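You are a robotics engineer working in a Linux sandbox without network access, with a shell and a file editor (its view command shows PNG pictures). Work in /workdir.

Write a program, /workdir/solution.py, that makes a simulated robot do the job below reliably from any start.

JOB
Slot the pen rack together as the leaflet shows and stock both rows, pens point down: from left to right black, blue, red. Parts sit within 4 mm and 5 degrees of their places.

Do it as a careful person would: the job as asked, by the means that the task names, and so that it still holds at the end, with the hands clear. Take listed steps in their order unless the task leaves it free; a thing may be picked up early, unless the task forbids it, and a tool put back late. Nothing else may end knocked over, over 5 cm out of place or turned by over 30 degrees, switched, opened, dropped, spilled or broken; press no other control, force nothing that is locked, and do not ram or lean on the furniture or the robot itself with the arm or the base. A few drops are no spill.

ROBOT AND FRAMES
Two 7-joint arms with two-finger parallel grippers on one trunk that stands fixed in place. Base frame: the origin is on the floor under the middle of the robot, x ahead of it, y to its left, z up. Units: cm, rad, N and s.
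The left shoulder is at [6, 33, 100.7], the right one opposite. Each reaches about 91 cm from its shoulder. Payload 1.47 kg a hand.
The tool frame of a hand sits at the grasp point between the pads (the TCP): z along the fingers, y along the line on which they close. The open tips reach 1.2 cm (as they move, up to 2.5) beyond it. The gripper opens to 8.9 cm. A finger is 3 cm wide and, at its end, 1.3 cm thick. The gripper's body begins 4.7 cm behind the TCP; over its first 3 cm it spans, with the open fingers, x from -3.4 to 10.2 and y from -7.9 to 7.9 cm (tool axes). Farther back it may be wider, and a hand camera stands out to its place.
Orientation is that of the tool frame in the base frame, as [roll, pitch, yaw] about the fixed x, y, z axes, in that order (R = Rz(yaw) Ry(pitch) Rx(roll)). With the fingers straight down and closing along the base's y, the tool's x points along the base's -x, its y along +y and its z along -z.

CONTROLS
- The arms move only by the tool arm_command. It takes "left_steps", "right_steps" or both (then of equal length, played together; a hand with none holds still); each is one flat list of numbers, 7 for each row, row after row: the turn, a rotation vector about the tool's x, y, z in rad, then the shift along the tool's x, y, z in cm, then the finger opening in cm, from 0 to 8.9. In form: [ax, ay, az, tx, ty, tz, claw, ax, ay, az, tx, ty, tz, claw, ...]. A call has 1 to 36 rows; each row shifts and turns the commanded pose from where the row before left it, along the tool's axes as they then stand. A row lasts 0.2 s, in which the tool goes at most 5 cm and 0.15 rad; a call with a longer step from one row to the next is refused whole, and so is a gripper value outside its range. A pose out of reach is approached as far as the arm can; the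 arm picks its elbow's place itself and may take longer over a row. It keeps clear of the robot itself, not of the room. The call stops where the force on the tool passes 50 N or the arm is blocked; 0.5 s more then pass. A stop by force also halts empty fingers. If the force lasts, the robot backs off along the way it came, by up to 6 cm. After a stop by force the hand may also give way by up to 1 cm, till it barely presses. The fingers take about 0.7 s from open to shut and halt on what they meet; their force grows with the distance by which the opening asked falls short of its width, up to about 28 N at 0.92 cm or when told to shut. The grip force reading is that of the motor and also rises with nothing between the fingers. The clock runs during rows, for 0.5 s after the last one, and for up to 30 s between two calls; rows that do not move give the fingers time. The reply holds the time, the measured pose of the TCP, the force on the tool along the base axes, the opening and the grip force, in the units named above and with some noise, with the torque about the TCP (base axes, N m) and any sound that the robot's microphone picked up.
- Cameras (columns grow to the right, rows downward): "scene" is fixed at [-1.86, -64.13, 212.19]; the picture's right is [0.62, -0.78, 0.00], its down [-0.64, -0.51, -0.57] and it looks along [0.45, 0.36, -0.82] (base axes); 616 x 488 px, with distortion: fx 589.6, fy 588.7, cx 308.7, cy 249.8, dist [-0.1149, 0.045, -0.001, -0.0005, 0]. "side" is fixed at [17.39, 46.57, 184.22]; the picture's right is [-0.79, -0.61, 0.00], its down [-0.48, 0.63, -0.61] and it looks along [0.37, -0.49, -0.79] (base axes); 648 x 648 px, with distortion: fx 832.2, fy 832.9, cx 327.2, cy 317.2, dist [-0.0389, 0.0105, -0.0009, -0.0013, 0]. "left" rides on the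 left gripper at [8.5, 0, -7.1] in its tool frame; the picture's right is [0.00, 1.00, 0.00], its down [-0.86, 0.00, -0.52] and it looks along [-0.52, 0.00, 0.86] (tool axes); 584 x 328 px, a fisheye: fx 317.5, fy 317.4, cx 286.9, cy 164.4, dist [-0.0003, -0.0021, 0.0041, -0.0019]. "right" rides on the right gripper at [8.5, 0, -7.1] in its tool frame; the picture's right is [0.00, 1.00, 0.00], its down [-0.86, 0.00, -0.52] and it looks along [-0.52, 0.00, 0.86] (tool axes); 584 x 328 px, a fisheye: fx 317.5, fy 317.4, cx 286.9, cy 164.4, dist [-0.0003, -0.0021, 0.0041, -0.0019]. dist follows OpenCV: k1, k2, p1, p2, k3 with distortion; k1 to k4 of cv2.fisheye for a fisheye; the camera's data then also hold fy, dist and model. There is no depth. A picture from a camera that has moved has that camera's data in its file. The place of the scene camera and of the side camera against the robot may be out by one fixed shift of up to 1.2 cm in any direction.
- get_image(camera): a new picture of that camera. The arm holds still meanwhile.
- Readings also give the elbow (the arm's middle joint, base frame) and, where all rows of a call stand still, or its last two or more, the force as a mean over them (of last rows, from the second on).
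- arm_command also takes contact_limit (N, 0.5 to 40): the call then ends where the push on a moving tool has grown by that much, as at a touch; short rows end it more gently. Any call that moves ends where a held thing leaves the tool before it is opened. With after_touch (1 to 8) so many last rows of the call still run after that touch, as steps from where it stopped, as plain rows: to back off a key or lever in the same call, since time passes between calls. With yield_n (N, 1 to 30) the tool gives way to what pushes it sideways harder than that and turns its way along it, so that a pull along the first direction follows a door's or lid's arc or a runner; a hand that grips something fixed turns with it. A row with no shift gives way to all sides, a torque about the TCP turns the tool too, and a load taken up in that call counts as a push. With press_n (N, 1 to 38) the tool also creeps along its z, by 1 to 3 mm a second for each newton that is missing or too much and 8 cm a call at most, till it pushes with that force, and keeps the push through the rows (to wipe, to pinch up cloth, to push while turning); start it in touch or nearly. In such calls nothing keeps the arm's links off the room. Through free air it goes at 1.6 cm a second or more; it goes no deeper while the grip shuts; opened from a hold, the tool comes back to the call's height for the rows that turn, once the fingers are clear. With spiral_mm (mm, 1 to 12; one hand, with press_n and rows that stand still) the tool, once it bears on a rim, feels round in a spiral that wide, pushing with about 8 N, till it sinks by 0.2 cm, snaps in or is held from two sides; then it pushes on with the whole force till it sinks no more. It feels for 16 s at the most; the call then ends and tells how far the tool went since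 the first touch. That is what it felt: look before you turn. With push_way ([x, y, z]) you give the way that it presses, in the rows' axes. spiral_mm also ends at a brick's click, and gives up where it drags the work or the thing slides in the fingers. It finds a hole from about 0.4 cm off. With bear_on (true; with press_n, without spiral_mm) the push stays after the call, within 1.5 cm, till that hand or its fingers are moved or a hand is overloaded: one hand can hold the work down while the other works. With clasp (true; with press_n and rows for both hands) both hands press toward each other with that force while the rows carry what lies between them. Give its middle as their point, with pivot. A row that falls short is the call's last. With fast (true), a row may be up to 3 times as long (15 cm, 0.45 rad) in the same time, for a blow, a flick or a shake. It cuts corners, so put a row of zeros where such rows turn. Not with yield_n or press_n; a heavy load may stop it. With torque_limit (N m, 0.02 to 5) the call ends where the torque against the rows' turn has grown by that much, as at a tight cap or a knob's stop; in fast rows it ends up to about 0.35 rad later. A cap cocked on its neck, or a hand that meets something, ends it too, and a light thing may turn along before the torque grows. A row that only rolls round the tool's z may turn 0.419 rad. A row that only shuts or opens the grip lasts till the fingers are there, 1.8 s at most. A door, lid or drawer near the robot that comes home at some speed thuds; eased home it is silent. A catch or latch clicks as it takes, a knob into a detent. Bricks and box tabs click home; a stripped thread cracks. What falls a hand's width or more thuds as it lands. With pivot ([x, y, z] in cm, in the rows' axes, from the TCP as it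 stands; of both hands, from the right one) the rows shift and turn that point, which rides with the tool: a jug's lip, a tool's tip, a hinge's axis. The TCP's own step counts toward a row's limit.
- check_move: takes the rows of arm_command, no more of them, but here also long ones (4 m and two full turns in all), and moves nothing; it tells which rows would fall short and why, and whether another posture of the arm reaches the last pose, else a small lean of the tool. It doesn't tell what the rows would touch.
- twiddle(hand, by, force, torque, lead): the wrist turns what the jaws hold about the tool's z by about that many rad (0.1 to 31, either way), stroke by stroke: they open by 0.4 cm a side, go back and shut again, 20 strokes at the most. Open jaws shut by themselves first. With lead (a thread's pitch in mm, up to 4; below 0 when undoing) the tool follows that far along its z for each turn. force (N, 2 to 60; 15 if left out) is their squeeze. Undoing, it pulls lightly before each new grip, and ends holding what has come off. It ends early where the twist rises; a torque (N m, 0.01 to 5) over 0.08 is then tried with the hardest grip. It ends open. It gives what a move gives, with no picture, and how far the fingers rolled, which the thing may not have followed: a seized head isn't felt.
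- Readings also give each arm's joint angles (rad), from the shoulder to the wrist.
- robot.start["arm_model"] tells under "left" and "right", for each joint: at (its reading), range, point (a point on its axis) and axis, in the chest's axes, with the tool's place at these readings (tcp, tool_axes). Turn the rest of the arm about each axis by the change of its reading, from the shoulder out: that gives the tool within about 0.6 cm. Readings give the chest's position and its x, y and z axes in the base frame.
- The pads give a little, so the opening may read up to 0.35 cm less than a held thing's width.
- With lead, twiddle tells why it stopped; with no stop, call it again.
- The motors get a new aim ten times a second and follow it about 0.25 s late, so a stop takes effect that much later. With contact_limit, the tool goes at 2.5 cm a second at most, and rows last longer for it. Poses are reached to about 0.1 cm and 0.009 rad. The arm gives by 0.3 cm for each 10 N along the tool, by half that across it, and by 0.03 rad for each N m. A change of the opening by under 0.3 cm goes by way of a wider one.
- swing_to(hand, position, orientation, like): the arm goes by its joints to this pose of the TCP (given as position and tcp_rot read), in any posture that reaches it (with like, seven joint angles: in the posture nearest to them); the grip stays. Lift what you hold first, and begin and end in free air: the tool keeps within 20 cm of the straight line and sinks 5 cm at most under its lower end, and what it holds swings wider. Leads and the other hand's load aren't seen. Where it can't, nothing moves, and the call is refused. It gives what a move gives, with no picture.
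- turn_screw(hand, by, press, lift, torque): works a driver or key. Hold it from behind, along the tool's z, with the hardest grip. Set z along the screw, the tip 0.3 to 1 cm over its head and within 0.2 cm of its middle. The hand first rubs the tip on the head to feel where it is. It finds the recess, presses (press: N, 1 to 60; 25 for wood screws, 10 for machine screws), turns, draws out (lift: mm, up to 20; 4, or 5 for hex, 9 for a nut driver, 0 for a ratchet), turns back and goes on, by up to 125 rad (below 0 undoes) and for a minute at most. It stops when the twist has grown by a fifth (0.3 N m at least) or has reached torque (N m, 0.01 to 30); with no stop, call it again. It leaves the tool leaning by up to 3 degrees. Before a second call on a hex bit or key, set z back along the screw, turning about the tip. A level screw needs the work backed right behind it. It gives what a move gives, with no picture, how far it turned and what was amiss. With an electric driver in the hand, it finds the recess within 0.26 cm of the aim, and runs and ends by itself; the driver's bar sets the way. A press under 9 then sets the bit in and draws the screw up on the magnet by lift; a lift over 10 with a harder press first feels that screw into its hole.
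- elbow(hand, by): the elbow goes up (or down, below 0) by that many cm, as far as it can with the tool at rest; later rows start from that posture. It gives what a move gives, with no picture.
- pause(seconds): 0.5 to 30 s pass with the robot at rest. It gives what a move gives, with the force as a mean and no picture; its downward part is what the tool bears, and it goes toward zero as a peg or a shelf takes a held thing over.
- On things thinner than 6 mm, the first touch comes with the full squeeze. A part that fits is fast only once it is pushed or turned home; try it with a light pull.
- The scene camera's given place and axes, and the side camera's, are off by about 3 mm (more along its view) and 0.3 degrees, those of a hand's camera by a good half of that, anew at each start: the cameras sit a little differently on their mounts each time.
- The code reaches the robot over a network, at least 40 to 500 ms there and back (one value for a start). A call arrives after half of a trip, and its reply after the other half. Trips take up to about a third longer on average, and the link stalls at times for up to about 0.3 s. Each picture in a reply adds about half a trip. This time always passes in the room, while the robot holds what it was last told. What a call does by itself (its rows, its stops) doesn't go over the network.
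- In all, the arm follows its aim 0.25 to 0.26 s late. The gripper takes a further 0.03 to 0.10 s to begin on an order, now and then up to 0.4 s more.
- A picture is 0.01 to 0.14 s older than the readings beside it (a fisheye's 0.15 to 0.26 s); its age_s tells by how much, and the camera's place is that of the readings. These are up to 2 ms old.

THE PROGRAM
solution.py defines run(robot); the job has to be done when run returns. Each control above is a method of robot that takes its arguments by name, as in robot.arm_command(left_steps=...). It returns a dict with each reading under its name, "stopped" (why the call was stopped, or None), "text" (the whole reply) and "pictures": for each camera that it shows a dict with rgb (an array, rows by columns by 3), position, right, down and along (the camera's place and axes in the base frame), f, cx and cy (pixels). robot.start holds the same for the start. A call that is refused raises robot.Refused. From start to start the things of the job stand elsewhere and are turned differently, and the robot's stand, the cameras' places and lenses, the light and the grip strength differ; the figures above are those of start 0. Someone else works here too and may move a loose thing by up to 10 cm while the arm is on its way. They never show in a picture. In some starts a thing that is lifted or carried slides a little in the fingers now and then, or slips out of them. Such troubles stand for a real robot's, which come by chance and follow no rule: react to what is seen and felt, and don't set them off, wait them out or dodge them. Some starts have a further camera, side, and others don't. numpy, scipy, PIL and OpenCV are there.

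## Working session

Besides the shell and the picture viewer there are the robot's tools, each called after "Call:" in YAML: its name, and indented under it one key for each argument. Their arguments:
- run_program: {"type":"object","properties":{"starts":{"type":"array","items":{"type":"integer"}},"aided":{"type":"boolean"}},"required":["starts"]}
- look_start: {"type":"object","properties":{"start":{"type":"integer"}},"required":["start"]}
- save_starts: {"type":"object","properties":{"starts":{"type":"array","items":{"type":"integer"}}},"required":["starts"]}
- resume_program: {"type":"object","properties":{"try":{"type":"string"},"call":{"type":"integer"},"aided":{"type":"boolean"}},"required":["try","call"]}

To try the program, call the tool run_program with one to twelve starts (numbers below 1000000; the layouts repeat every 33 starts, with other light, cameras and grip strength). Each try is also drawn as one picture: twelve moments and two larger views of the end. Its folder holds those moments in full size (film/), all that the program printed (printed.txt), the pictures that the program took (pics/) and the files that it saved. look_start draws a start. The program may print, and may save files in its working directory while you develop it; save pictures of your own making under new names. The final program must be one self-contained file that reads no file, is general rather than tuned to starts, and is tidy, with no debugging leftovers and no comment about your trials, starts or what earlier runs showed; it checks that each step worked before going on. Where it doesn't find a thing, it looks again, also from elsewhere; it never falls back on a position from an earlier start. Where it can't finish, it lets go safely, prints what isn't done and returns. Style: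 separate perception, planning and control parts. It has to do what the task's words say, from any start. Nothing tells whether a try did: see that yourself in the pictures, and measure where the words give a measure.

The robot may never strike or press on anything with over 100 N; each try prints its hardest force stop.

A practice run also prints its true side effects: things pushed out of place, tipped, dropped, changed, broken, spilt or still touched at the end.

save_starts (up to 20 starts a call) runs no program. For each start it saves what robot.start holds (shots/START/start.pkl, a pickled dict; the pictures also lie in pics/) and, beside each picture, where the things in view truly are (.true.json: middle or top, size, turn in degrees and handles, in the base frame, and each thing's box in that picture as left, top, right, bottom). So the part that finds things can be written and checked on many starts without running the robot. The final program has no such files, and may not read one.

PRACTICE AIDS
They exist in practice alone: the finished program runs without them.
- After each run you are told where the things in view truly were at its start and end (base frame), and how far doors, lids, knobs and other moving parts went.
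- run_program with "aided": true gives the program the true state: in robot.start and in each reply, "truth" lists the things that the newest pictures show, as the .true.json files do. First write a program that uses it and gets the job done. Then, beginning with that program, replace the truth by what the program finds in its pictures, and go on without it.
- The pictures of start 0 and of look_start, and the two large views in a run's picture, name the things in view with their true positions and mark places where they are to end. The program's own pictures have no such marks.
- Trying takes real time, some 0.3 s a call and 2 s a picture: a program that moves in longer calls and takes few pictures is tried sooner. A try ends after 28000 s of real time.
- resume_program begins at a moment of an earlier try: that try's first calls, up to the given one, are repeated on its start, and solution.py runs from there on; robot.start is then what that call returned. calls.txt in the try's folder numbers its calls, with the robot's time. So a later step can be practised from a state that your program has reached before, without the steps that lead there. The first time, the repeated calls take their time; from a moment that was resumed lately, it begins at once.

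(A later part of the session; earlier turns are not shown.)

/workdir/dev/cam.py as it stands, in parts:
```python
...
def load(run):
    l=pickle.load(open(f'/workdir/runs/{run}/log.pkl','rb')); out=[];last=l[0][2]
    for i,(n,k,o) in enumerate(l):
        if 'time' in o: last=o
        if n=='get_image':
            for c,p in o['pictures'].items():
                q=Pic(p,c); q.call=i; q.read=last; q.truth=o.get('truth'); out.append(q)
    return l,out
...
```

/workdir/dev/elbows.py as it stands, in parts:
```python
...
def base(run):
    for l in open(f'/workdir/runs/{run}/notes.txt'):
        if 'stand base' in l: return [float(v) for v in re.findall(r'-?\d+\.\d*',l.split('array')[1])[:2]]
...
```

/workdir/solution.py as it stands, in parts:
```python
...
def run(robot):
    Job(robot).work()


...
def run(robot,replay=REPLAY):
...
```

View /workdir/runs/036_start134/film.png

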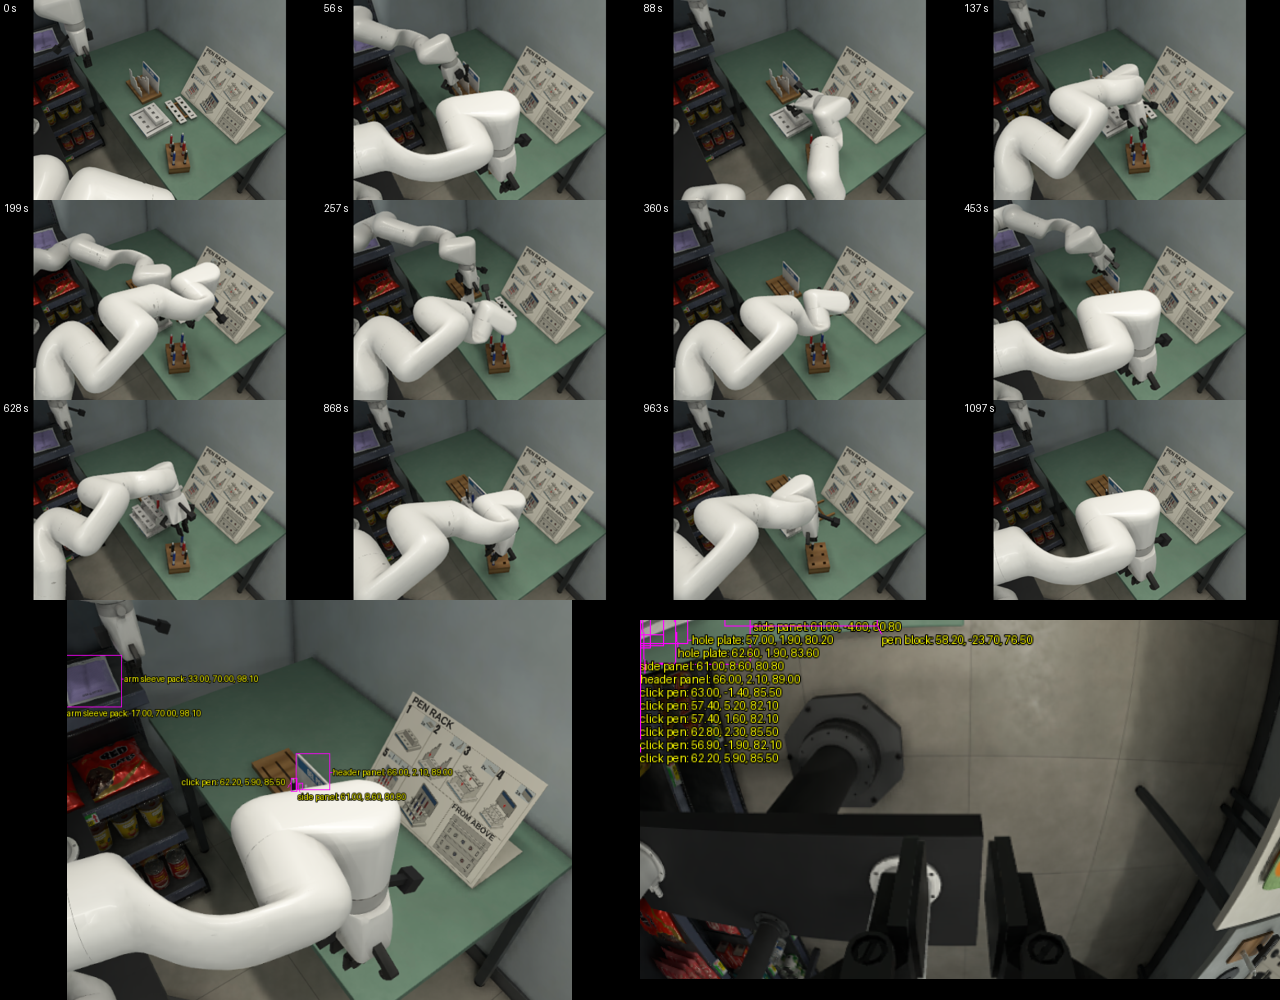

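```bash
cd /workdir; ls -d runs/*_start* | wc -l; grep -H "has left" runs/*/printed.txt runs/*/notes.txt 2>/dev/null | grep -v "TROUBLE" | sed 's/runs.//; s/printed.txt//' | cut -c1-120 | awk '{print}' | tail -50; echo; grep -H "TROUBLE.*has left" runs/*/notes.txt | sed 's/runs.//; s/notes.txt//' | cut -c1-120 | tail -50
```

```text
212
019_start1/:Trouble: the side panel has left the left hand. Looking again.
020_start14/:Trouble: the side panel has left the left hand. Looking again.
020_start8/:Trouble: the pen has left the right hand. Looking again.
023_start37/:Trouble: the header has left the left hand. Looking again.
023_start39/:Trouble: the hole plate has left the left hand. Looking again.
023_start54/:Trouble: the hole plate has left the right hand. Looking again.
024_start1/:T: the pen has left the right hand
024_start2/:T: the header has left the left hand
025_start30/:Trouble: the side panel has left the left hand.
025_start30/:Trouble: the hole plate has left the left hand.
025_start41/:Trouble: the pen has left the right hand.
025_start42/:Trouble: the side panel has left the left hand.
025_start47/:Trouble: the side panel has left the left hand.
025_start47/:Trouble: the side panel has left the left hand.
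025_start48/:Trouble: the side panel has left the left hand.
027_start72/:Trouble: the hole plate has left the left hand.
027_start72/:Trouble: the hole plate has left the left hand.
027_start72/:Trouble: the header has left the left hand.
031_start108/:Trouble: the pen has left the right hand.
032_start39/:Trouble: the hole plate has left the left hand.
032_start72/:Trouble: the hole plate has left the left hand.
035_start148/:Trouble: the hole plate has left the right hand.
036_start128/:Trouble: the hole plate has left the left hand.
036_start130/:Trouble: the side panel has left the left hand.
036_start138/:Trouble: the hole plate has left the left hand.

019_start1/:[123 222s] TROUBLE the side panel has left the left hand
020_start14/:[96 178s] TROUBLE the side panel has left the left hand
020_start8/:[410 727s] TROUBLE the pen has left the right hand
022_start1/:[85 181s] TROUBLE the side panel has left the left hand
023_start37/:[423 754s] TROUBLE the header has left the left hand
023_start39/:[73 146s] TROUBLE the hole plate has left the left hand
023_start54/:[73 160s] TROUBLE the hole plate has left the right hand
024_start1/:[141 309s] TROUBLE the pen has left the right hand
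024_start2/:[68 136s] TROUBLE the header has left the left hand
025_start30/:[77 165s] TROUBLE the side panel has left the left hand
025_start30/:[318 980s] TROUBLE the hole plate has left the left hand
025_start41/:[446 718s] TROUBLE the pen has left the right hand
025_start42/:[111 207s] TROUBLE the side panel has left the left hand
025_start47/:[69 148s] TROUBLE the side panel has left the left hand
025_start47/:[158 307s] TROUBLE the side panel has left the left hand
025_start48/:[68 163s] TROUBLE the side panel has left the left hand
027_start72/:[99 207s] TROUBLE the hole plate has left the left hand
027_start72/:[268 488s] TROUBLE the hole plate has left the left hand
027_start72/:[395 696s] TROUBLE the header has left the left hand
032_start39/:[74 162s] TROUBLE the hole plate has left the left hand
032_start72/:[101 233s] TROUBLE the hole plate has left the left hand
035_start148/:[187 382s] TROUBLE the hole plate has left the right hand
036_start128/:[71 168s] TROUBLE the hole plate has left the left hand
036_start130/:[72 191s] TROUBLE the side panel has left the left hand
036_start138/:[101 227s] TROUBLE the hole plate has left the left hand
```

```bash
cd /workdir; cat src/46_grasp.py src/47_order.py
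```

```text
# ======================================================================
# Planning: grasps
# ======================================================================

PAD = np.array(list(itertools.product(np.arange(-1.4, 1.5, 0.2), [0], np.arange(-0.6, 2.3, 0.2))))      # points between the pads
BRUSH = 0.4                                  # how far the hand's boxes, which are on the large side, may overlap a thing
RISE = {SIDE: 3.5, HEADER: 3.0, PLATE: 2.5, PEN: 6.0}        # the stroke that frees a part from its stand


class Grasp:
    """A tool pose in a thing's axes, the opening on the way in, the width held, and how awkward it is.

    The pinch is the frame, in the tool's axes, about which the thing could swivel between the pads; its z runs down the thing.
    A regular grasp comes from the thing's top and can take it to its seat. A makeshift one comes
    from the direction given as its approach, and goes deeper than its pose where there is room.
    """

    def __init__(self, tool, opening, width, cost, pinch=(0, 0, 1.2), approach=None, deeper=0.0):
        self.tool, self.opening, self.width, self.cost, self.deeper = tool, opening, width, cost, deeper
        self.regular, self.approach = approach is None, Z if approach is None else approach
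        self.pinch = shift(*pinch) @ spin(Y, heading(-tool[2, 2::-2]))

    def stroke(self, length):
        """Tool poses from the grasp back along its approach."""
        return np.array([moved(self.tool, far * self.approach) for far in np.linspace(0, length, 2 + int(length / 2.5))])

    def clears(self, shape):
        """Whether the open hand keeps off the thing itself."""
        hand = Boxes.joined([finger_boxes(self.opening), PALM.grown(0.35)]).placed(moved(self.tool, -self.deeper * self.approach))
        return shape.boxes.gaps(hand.frames, hand.halves).min() > 0.1


def panel_grasps(shape, spots, azimuths, tilts, opening):
    """Pinches of an upright panel from above; broad, deep ones over its middle are best."""
    grasps = []
    for spot, azimuth, tilt in itertools.product(spots, azimuths, tilts):
        tool = hand_pose(spot, azimuth, tilt)
        touching = PAD[shape.boxes.holds(apply(tool, PAD))]
        if len(touching) > 40:
            pinch, higher = touching.mean(0), shape.boxes.holds(apply(tool, PAD) + SLIDE * Z)
            breadth, lever = np.linalg.norm(touching - pinch, axis=1).mean(), np.linalg.norm((apply(tool, pinch) - shape.middle)[:2])
            grasps.append(Grasp(tool, opening, SHEET, abs(tilt) / 80 + lever / 7 + 0.5 * (1 - len(touching) / len(PAD))
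                                + max(0, 1.1 - breadth) + 0.6 * max(0, 0.6 - higher.mean()), pinch))
    return [grasp for grasp in grasps if grasp.clears(shape)]


def plate_grasps():
    """Pinches of a level plate with the lower corners of the fingertips, from hole to hole or from a hole to an end."""
    near, far, end = COLUMN_Y[0] - HOLE / 2, COLUMN_Y[0] + HOLE / 2, PLATE_LENGTH / 2
    spans = [(-near, near, 0.0), (HOLE / 2, near, 0.3), (far, end, 0.6), (HOLE / 2, end, 0.5)]
    grasps = []
    for (low, high, cost), side, azimuth, tilt in itertools.product(spans, (1, -1), (0, 180), np.arange(17.5, 58, 2.5)):
        width, sine, cosine = high - low, math.sin(math.radians(tilt)), math.cos(math.radians(tilt))
        chord = min(HOLE - 0.16, 0.45 / (sine * cosine))             # of the corner, where it enters the hole
        corner = (shift(0, side * (low + high) / 2, SHEET / 2 - chord * sine * cosine) @ spin(Z, azimuth)
                  @ shift(chord * (sine * sine - 0.5), 0, 0) @ hand_pose((0, 0, 0), 0, tilt))
        tip = fingertip(width)
        grasps.append(Grasp(corner @ shift(1.5, 0, -tip), width + HOLE - FINGER, width, cost + abs(tilt - 32) / 50, (-1.3, 0, tip - 0.2)))
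    return grasps


def rim_grasps(shape, plane):
    """Shallow pinches of a flat part from all round its rim; the y axis of the plane stands on its faces."""
    grasps, depths = [], np.arange(-14, 0, 0.2)
    for angle, aside in itertools.product(range(0, 360, 15), np.arange(-9, 9.1, 1.5)):
        lane = shift(*shape.middle) @ plane @ spin(Y, angle) @ shift(aside)
        touching = shape.boxes.holds(apply(lane, (PAD + depths[:, None, None] * Z).reshape(-1, 3))).reshape(len(depths), -1)
        for first in np.flatnonzero(touching.sum(1) > 55)[:1]:
            tool, pinch = lane @ shift(0, 0, depths[first]), PAD[touching[first]].mean(0)
            cost = 0.2 + np.linalg.norm(apply(tool, pinch) - shape.middle) / 25
            grasps += [Grasp(tool @ spin(Z, roll), 1.7, SHEET, cost, apply(spin(Z, roll), pinch), -lane[:3, 2], 1.2) for roll in (0, 180)]
    return grasps


def edge_grasps(spots, bite):
    """Pinches across a lying thing with the very fingertips.

    Each spot is a frame on the face that lies up, with the jaws closing along its y, and the width and the cost there.
    """
    grasps = []
    for (spot, width, cost), azimuth, tilt, play in itertools.product(spots, (0, 180), (0, 15, -15, 30, -30, 45, -45, 55), (1.4, 0.7)):
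        corner = np.array([-1.5 * np.sign(tilt), 0, fingertip(width)])
        tool = spot @ hand_pose((0, 0, -bite), azimuth, tilt) @ shift(*-corner)
        grasps.append(Grasp(tool, width + play, width, cost + abs(tilt) / 90 + (1.4 - play) / 3, corner - 0.2 * Z, spot[:3, 2], 0.9))
    return grasps


GRASPS = {
    SIDE: panel_grasps(SIDE, [(x, 0, z) for x in (0.4, 1.2, 2.2, 3.2, 4.2) for z in (8.3, 8.8, 9.3, 10.3, 11.0, 11.6, 12.4)],
                       (0, 180), range(-35, 36, 5), 2.4),
    HEADER: panel_grasps(HEADER, [(0, y, z) for y in np.arange(-4.5, 4.6, 1.5) for z in (9.4, 10.3, 11.3, 12.4)],
                         (90, -90), range(-45, 46, 5), 6.0),
    PLATE: plate_grasps(),
    PEN: [Grasp(hand_pose((0, 0, z), 0, tilt) @ shift(0, 0, -1.3), 2.1, 1.1, abs(tilt - 10) / 100 + (z - 9.4) / 4)
          for z in (9.4, 10.3, 11.2, 12.2) for tilt in range(-40, 51, 5)],
}


@functools.cache
def makeshift_grasps(shape):
    """Grasps for a part that lies or leans where it fell."""
    if shape is PEN:
        spots = [(shift(0.5, 0, z) @ spin(Y, 90), 1.1, abs(z - 5) / 8) for z in (2.8, 4.0, 5.2, 6.5, 8.0, 9.5, 11.0, 12.3)]
        grasps = edge_grasps(spots, 0.7)
    elif shape is PLATE:
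        spots = [(shift(0, y, SHEET / 2) @ spin(Z, 90), PLATE_WIDTH, 0.3 - abs(y) / 25) for y in np.arange(-7.2, 7.3, 1.8)]
        grasps = edge_grasps(spots, 0.3) + rim_grasps(shape, spin(X, 90))
    elif shape is SIDE:
        low, post = SHOULDER_Z[0], SIDE_LENGTH / 2 - RISER_X
        spans = [(ROW_X[0], (low + TAB_HEIGHT) / 2, 0, low + TAB_HEIGHT, 0.0), (-6.45, low / 2, 0, low, 0.3),
                 (RISER_X + post / 2, 11.6, 90, post, 0.4)]
        spots = [(shift(x, 0, z) @ spin(X, face) @ shift(0, 0, SHEET / 2) @ spin(Z, azimuth), width, cost)
                 for x, z, azimuth, width, cost in spans for face in (90, -90)]
        grasps = edge_grasps(spots, 0.3) + rim_grasps(shape, np.eye(4))
    else:
        grasps = rim_grasps(shape, spin(Z, 90))
    return [grasp for grasp in grasps if grasp.clears(shape)]


def ways_to_take(part):
    """Turns of a part as it is gripped, each with its cost: a plate looks the same on both faces and a pen all round,
    though a fallen one is best pinched level, and the closing fingers stand the header up in its slot or lean it over."""
    if part.shape is HEADER and part.carrier is not None:
        straight = pose(part.frame[:3, :3].T @ upright(part.frame)[:3, :3])
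        return [(straight @ spin(Y, lean), abs(lean) / 8) for lean in (0, -2, -4, 2, 4)]
    if part.shape is PLATE:
        return [(spin(Y, angle), 0.0) for angle in (0, 180)]
    turns = [spin(Z, angle) for angle in SPINS[part.shape]]
    return [(turn, 6 * abs((part.frame @ turn)[2, 1]) * (part.astray and part.shape is PEN)) for turn in turns]


def with_spins(shape, frames):
    return np.array([frame @ spin(Z, angle) for frame in frames for angle in SPINS[shape]])


def rate_strokes(hand, grasps, frames, length, obstacles, lift=None):
    """How well each grasp suits each of the frames, all along its approach and after a lift: grasps by frames.

    As a last resort the hand may brush against things, but the fingertips must stay above the table.
    """
    ratings = np.zeros((len(grasps), len(frames)))
    for opening in {grasp.opening for grasp in grasps}:
        chosen = [index for index, grasp in enumerate(grasps) if grasp.opening == opening]
        tools = np.array([frames[:, None] @ grasps[index].stroke(length) for index in chosen])
        if lift is not None:
            tools = np.concatenate([tools, shift(*lift / 2) @ tools[:, :, :1], shift(*lift) @ tools[:, :, :1]], 2)
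        room, posture = Body(hand.shoulder, opening).assess(tools, obstacles)
        upward = tools.reshape(-1, 4, 4)[:, 2]
        tips = upward @ (0, 0, fingertip(opening), 1) - abs(upward) @ (1.5, opening / 2 + FINGER, 0, 0)
        merit = np.minimum(room, 1.2) + posture.ease + np.where(room < 0.05, 4 * room - 2.5, 0)
        ratings[chosen] = np.where((room > -BRUSH) & (tips > TABLE_Z - 0.2), merit, -np.inf).reshape(tools.shape[:3]).min(2)
        for failure in hand.failures:
            ratings[chosen] -= np.maximum(1 - np.linalg.norm((tools[:, :, 0] - failure) * [2, 2, 2, 0.4], axis=(2, 3)) / 2, 0)
    return ratings


def way_out(part, obstacles):
    """The shift by which a fallen part comes free most easily."""
    ways = np.vstack([Z, part.frame[:3, :3].T, -part.frame[:3, :3].T, unit(RANDOM.normal(size=(60, 3)) + Z)])
    ways, boxes = ways[ways[:, 2] > 0], part.boxes
    frames = np.array([[shift(*far * way) @ boxes.frames for far in (0.5, 1, 2, 3, 4.5)] for way in ways])
    return 4.5 * ways[(np.minimum(obstacles.gaps(frames, boxes.halves).min(2), 0.3).mean(1) + 0.3 * ways[:, 2]).argmax()]


class Transfer:
    """A hand that is to take a part, its grasp, the index of the way to take it, how good all that is, and the lift if it is not plain."""

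    def __init__(self, hand, part, grasp, way, rating, lift=None):
        self.hand, self.part, self.grasp, self.way, self.rating, self.lift = hand, part, grasp, way, rating, lift

    @property
    def frame(self):
        """The part's pose as it is gripped, by where it is now known to be."""
        return self.part.frame @ ways_to_take(self.part)[self.way][0]

    @property
    def tool(self):
        return self.frame @ self.grasp.tool

    @property
    def approach(self):
        return self.frame[:3, :3] @ self.grasp.approach


def plan_transfer(hand, part, goals, drop, obstacles):
    """How a hand best takes a part with a regular grasp to one of some goals, which lie at the foot of upright strokes."""
    grasps, (turns, costs), goals = GRASPS[part.shape], zip(*ways_to_take(part)), with_spins(part.shape, goals)
    taking = (rate_strokes(hand, grasps, part.frame @ turns, RISE[part.shape], obstacles) - costs) / 2 - [[grasp.cost] for grasp in grasps]
    chosen = np.argsort(-taking.max(1))[:max(1, min(np.isfinite(taking).any(1).sum(), 5000 // len(goals)))]
    placing = rate_strokes(hand, [grasps[index] for index in chosen], goals, drop, obstacles) / 2
    ratings = (taking[chosen, :, None] + placing[:, None] - angles_between(part.frame @ turns, goals) / 600).max(2)
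    best, way = np.unravel_index(ratings.argmax(), ratings.shape)
    return Transfer(hand, part, grasps[chosen[best]], way, ratings.max())


def plan_rescue(hand, part, obstacles):
    """How a hand best gets hold of a fallen part in any way at all, for the other hand to take it over."""
    grasps, (turns, costs) = makeshift_grasps(part.shape) + GRASPS[part.shape], zip(*ways_to_take(part))
    lift = way_out(part, obstacles) if part.astray else RISE[part.shape] * part.frame[:3, 2]
    taking = rate_strokes(hand, grasps, part.frame @ turns, RISE[part.shape], obstacles, lift=lift)
    ratings = (taking - costs) / 2 - [[grasp.cost] for grasp in grasps]
    best, way = np.unravel_index(ratings.argmax(), ratings.shape)
    return Transfer(hand, part, grasps[best], way, ratings.max() - 0.7, lift)


def best_goal(hand, goals, costs, drop, obstacles):
    """Of some poses for the part that a hand holds, the one that it reaches best, or None."""
    part, goals = hand.load, with_spins(hand.load.shape, goals)
    held = Grasp(inverse(hand.load_in_tool), part.grasp.opening, part.grasp.width, 0.0)
    ratings = (rate_strokes(hand, [held], goals, drop, obstacles)[0] - np.repeat(costs, len(SPINS[part.shape]))
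               - angles_between(part.frame[None], goals)[0] / 300)
    return goals[ratings.argmax()] if ratings.max() > -np.inf else None


def second_grasps(giver, goals, drop, obstacles):
    """Transfers, best first, by which the other hand could take a part out of the giver's hand as far as both hands go."""
    part, taker, rise = giver.load, giver.other, RISE[giver.load.shape]
    turns, regular, makeshift = np.array([turn for turn, _ in ways_to_take(part)]), GRASPS[part.shape], makeshift_grasps(part.shape)
    fingers = Body(giver.shoulder, part.grasp.opening).hand.placed(inverse(giver.load_in_tool))
    holding = Boxes.joined(fingers.placed(shift(*far * part.grasp.approach)) for far in (0, rise / 2, rise))
    placing = rate_strokes(taker, regular, with_spins(part.shape, goals[:12]), drop, obstacles).max(1) / 2
    transfers = []
    for grasp, use in zip(regular + makeshift, np.concatenate([np.maximum(placing, -1.2), np.full(len(makeshift), -1.0)])):
        hand = Body(taker.shoulder, grasp.opening).hand
        rooms = holding.gaps((turns[:, None] @ grasp.stroke(rise))[:, :, None] @ hand.frames, hand.halves).min((1, 2))
        transfers += [Transfer(taker, part, grasp, way, use - grasp.cost + min(room, 2.5) / 3)
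                      for way, room in enumerate(rooms) if room > 0.8]
    return sorted(transfers, key=lambda transfer: -transfer.rating)


def plan_handover(giver, goals, drop, obstacles, risk):
    """The pose at which a hand best holds its part out, and the transfer by which the other one takes it there."""
    part, taker, rise, size = giver.load, giver.other, RISE[giver.load.shape], 6000
    rotations = Rotation.from_quat(RANDOM.normal(size=(size, 4))).as_matrix()
    centres = RANDOM.uniform((54, -22, 82), (80, 26, 104), (size, 3))
    frames = frames_from(rotations[..., 0], rotations[..., 2], centres) @ shift(*-part.shape.middle)
    tools = frames[:, None] @ Grasp(inverse(giver.load_in_tool), 0, 0, 0, approach=part.grasp.approach).stroke(rise)
    room, posture = giver.body().assess(tools, obstacles, 1.5)
    merits = np.where(room > 2.5, posture.ease - 0.1 * abs(posture.twist), -np.inf).reshape(tools.shape[:2]).min(1)
    merits -= risk(centres) / 20 + angles_between(giver.aim[None], tools[:, 0])[0] / 300
    frames, tools, merits = (values[np.isfinite(merits)] for values in (frames, tools, merits))
    options = []
    for transfer in second_grasps(giver, goals, drop, obstacles)[:300:5] if len(frames) else ():
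        strokes = (frames @ ways_to_take(part)[transfer.way][0])[:, None] @ transfer.grasp.stroke(rise)
        room, posture = Body(taker.shoulder, transfer.grasp.opening).assess(strokes, obstacles, 1.5)
        totals = merits + np.where(room > 2.0, posture.ease - 0.1 * abs(posture.twist), -np.inf).reshape(strokes.shape[:2]).min(1)
        options += [(transfer.rating + totals[index] / 2, tools[index, 0], strokes[index], transfer) for index in np.argsort(-totals)[:8]]
    for merit, tool, stroke, transfer in sorted(options, key=lambda option: -option[0]):
        arm = Body(giver.shoulder, giver.gap).boxes(tool, giver.shoulder + Z)
        if merit > -np.inf and Body(taker.shoulder, transfer.grasp.opening).assess(stroke, arm)[0].min() > 0.8:
            return tool, transfer
    raise Blocked(f"the hands cannot pass the {part.name} between them")


def plan_rest(hand, places, obstacles):
    """The tool pose at which a hand's load lies as low as it can on one of some places of the table."""
    load, rotations = hand.load.shape, Rotation.from_quat(RANDOM.normal(size=(3000, 4))).as_matrix()
    frames = np.array([pose(rotation) @ shift(*-load.middle) for rotation in rotations])
    heights = np.array([-load.boxes.placed(frame).lowest for frame in frames])
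    frames[:, :3, 3] += RANDOM.choice(places, len(frames))[:, :3, 3] * [1, 1, 0] + np.outer(TABLE_Z + heights, Z)
    tools = frames @ inverse(hand.load_in_tool)
    return tools[np.where(hand.body().assess(tools, obstacles)[0] > 0.03, heights, np.inf).argmin()]


def plan_nudge(hands, home, side, obstacles):
    """The hand that best sets its shut fingers against one edge of the header at home, and its pose there."""
    edge = (0, side * (HEADER_LENGTH / 2 + FINGER), HEADER_HEIGHT - 1.2)
    nudges = [Grasp(hand_pose(edge, azimuth, tilt) @ shift(0, 0, -1.5), 0.0, 0.0, 0.0, approach=side * Y)
              for azimuth in (0, 180) for tilt in range(-40, 41, 5)]
    ratings = np.array([rate_strokes(hand, nudges, home[None], RISE[HEADER], obstacles)[:, 0] for hand in hands])
    hand, best = np.unravel_index(ratings.argmax(), ratings.shape)
    return hands[hand], home @ nudges[best].tool


def line_up(home, ends, targets, lead):
    """The pose nearest to home that points a part's ends at the targets, with the leading end right on its own."""
    swing = np.cross(unit(home[:3, :3] @ (ends[0] - ends[-1])), unit(targets[0] - targets[-1]))
    frame = pose(turn(swing)) @ home
    return moved(frame, targets[lead] - apply(frame, ends[lead]))


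# ======================================================================
# Planning: what to take next
# ======================================================================

HANDY = 0.4                                  # the least rating of a transfer that can be relied on


class Planner:
    """Decides which part is taken next, by which hand, and where it goes."""

    def __init__(self, scene, hands):
        self.scene, self.hands = scene, hands

    def best_transfer(self, parts, goals, drop, extra=Boxes(), without=()):
        return max((plan_transfer(hand, part, goals, drop, Boxes.joined([extra, self.scene.obstacles(part, *without)]))
                    for part in parts for hand in self.hands), key=lambda transfer: transfer.rating)

    def regular_transfer(self, parts, goals, drop):
        """The best transfer, clear of leaning pens if that can be had."""
        best = self.best_transfer(parts, goals, drop, self.scene.leaning(*parts))
        return self.best_transfer(parts, goals, drop) if best.rating < -1 else best

    def any_transfer(self, parts, goals, drop):
        """The best transfer, or where that is poor a better way for the hands to get hold of one of the parts."""
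        best = self.regular_transfer(parts, goals, drop)
        rescues = [plan_rescue(hand, part, self.scene.obstacles(part)) for part in parts for hand in self.hands
                   if best.rating < (0 if part.astray else -1)]
        return max([best] + rescues, key=lambda transfer: transfer.rating)

    def goal_for(self, hand, goals, costs, drop):
        """The goal that suits the part in a hand best, clear of leaning pens if that can be had, or None."""
        options = (best_goal(hand, goals, costs, drop, Boxes.joined([extra, self.scene.obstacles(hand.load)]))
                   for extra in (self.scene.leaning(), Boxes()))
        return next((goal for goal in options if goal is not None), None)

    def standing_sides(self):
        """The room that the side panels will take, with their play."""
        return Boxes.joined(SIDE.boxes.placed(self.scene.home(seat)) for seat in SIDE_SEATS).grown(0.2)

    def handy_places(self, plate, least=-np.inf):
        """Places on the bare table from which a plate can go to either seat once the side panels stand, and their costs."""
        places, grasps = self.scene.bare_places(), GRASPS[PLATE]
        later, ratings = Boxes.joined([self.standing_sides(), self.scene.obstacles(plate)]), np.full(len(places), -np.inf)
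        for hand in self.hands if len(places) else ():
            placing = np.min([rate_strokes(hand, grasps, with_spins(PLATE, [self.scene.home(seat)]), seat.hover, later).max(1)
                              for seat in PLATE_SEATS], 0) / 2 - [grasp.cost for grasp in grasps]
            easy = np.argsort(-placing)[:12:3]
            taking = rate_strokes(hand, [grasps[index] for index in easy], with_spins(PLATE, places), RISE[PLATE], later)
            ratings = np.maximum(ratings, (taking / 2 + placing[easy, None]).reshape(len(easy), -1, 2).max((0, 2)))
        costs = sum(np.linalg.norm(places[:, :3, 3] - thing.middle, axis=1) for thing in (self.scene.base, plate)) / 70 - ratings
        bar = max(least, min(HANDY + 0.15, ratings.max(initial=-np.inf) - 0.1))
        best = [index for index in np.argsort(costs) if ratings[index] > bar][:250]
        return places[best], costs[best]

    def destination(self, part, seat):
        """The goals for a part that is meant for a seat or else for the table, their costs, and the height to come down from."""
        if seat is not None:
            return [self.scene.home(seat)], [0.0], seat.hover
        places, costs = self.handy_places(part)
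        if not len(places):
            raise Trouble(f"there is no room on the table for the {part.name}")
        return places, costs, RISE[PLATE]

    def plate_to_stage(self):
        """A transfer to a handier place for a plate that lies astray or that the side panels would put out of reach, or None."""
        for plate in sorted(self.scene.loose(PLATE), key=lambda plate: (not plate.astray, -plate.frame[0, 3])):
            rating = -np.inf if plate.astray else min(
                self.best_transfer([plate], [self.scene.home(seat)], seat.hover, self.standing_sides(), self.scene.loose(SIDE)).rating
                for seat in PLATE_SEATS)
            note('later', rpy(plate.frame), round(rating, 2))
            places = self.handy_places(plate, max(rating, HANDY) + 0.15 if rating > -np.inf else rating)[0] if rating < HANDY else ()
            if len(places):
                transfer = (self.any_transfer if plate.astray else self.best_transfer)([plate], places, RISE[PLATE])
                if transfer.rating > rating:
                    return transfer
        return None

    def next_transfer(self):
        """The transfer to make and the seat that it is for: plates that must make way, then strays, then for the hardest seat."""
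        seats, options = self.scene.open_seats(), []
        staging = self.plate_to_stage() if seats == SIDE_SEATS else None
        if staging is not None:
            return staging, None
        for seat in seats:
            parts = self.scene.loose(*seat.kind)
            transfers = [self.any_transfer(some, [self.scene.home(seat)], seat.hover)
                         for some in ([part for part in parts if part.astray is astray] for astray in (True, False)) if some]
            transfers = [transfer for transfer in transfers if transfer.rating > -np.inf]
            if transfers:
                options.append(((not transfers[0].part.astray, transfers[-1].rating), transfers[0], seat))
        if not options:
            raise Trouble(f"no part for the {seats[0].name} is to be seen within reach")
        return min(options, key=lambda option: option[0])[1:]
```

```bash
cd /workdir; python3 dev/build.py --final; cp solution.py keep/final_037.py; cp -r src keep/src_037; python3 -m py_compile solution.py && echo compiled; sed -n 1,28p solution.py; echo ...; grep -n -i -E "open\(|pickle|truth|\.json|imwrite|\.save\(|debug|todo|start [0-9]|trial|earlier run|tried|sleep" solution.py; grep -n "print(" solution.py; python3 -m pyflakes solution.py 2>&1 | head; OMP_NUM_THREADS=1 python3 - <<'EOF'
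# replay a logged try through the final file itself
import pickle, importlib.util, numpy as np
spec=importlib.util.spec_from_file_location('s','/workdir/solution.py'); m=importlib.util.module_from_spec(spec); spec.loader.exec_module(m)
L=pickle.load(open('/workdir/runs/036_start130/log.pkl','rb'))
class R:
    Refused=type('Refused',(Exception,),{}); start=L[0][2]; i=0
    def __getattr__(s,n):
        def f(**k):
            R.i+=1; name,k0,o=L[R.i]; assert name==n and k0.keys()==k.keys(),(R.i,name,n)
            if 'refused' in o: raise R.Refused(o['refused'])
            return o
        return f
m.run(R()); print('calls',R.i,'of',len(L)-1)
EOF
```

```text
used once: ['run']
2815 lines, longest 140
compiled
"""Assemble the slot-together pen rack and stock it with pens.

Lengths are in cm, forces in N and angles in degrees unless a name says otherwise.
Poses are 4 x 4 matrices in the robot's base frame.
"""

import contextlib
import functools
import itertools
import math

import cv2
import numpy as np
from scipy.ndimage import distance_transform_edt, gaussian_filter, maximum_filter
from scipy.sparse.csgraph import dijkstra
from scipy.spatial.transform import Rotation


class Trouble(Exception):
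    """A step did not work; the message says what was seen or felt."""


class Blocked(Trouble):
    """An arm has no way to where it should go; nothing has moved."""


# ======================================================================
# Geometry
...
1020:            trial = scores(turned, shifted, clues)
1021:            better = trial > merit
1023:            places[better], merit[better] = shifted[better], trial[better]
2792:        print(f"Not in place: {', '.join(undone)}." if undone else "The rack is put together and stocked.")
2794:            print("The rack leans to one side.")
2808:                print(f"Trouble: {trouble}.")
python3.13: No module named pyflakes
Trouble: the side panel has left the left hand.
The rack is put together and stocked.
calls 595 of 595
```

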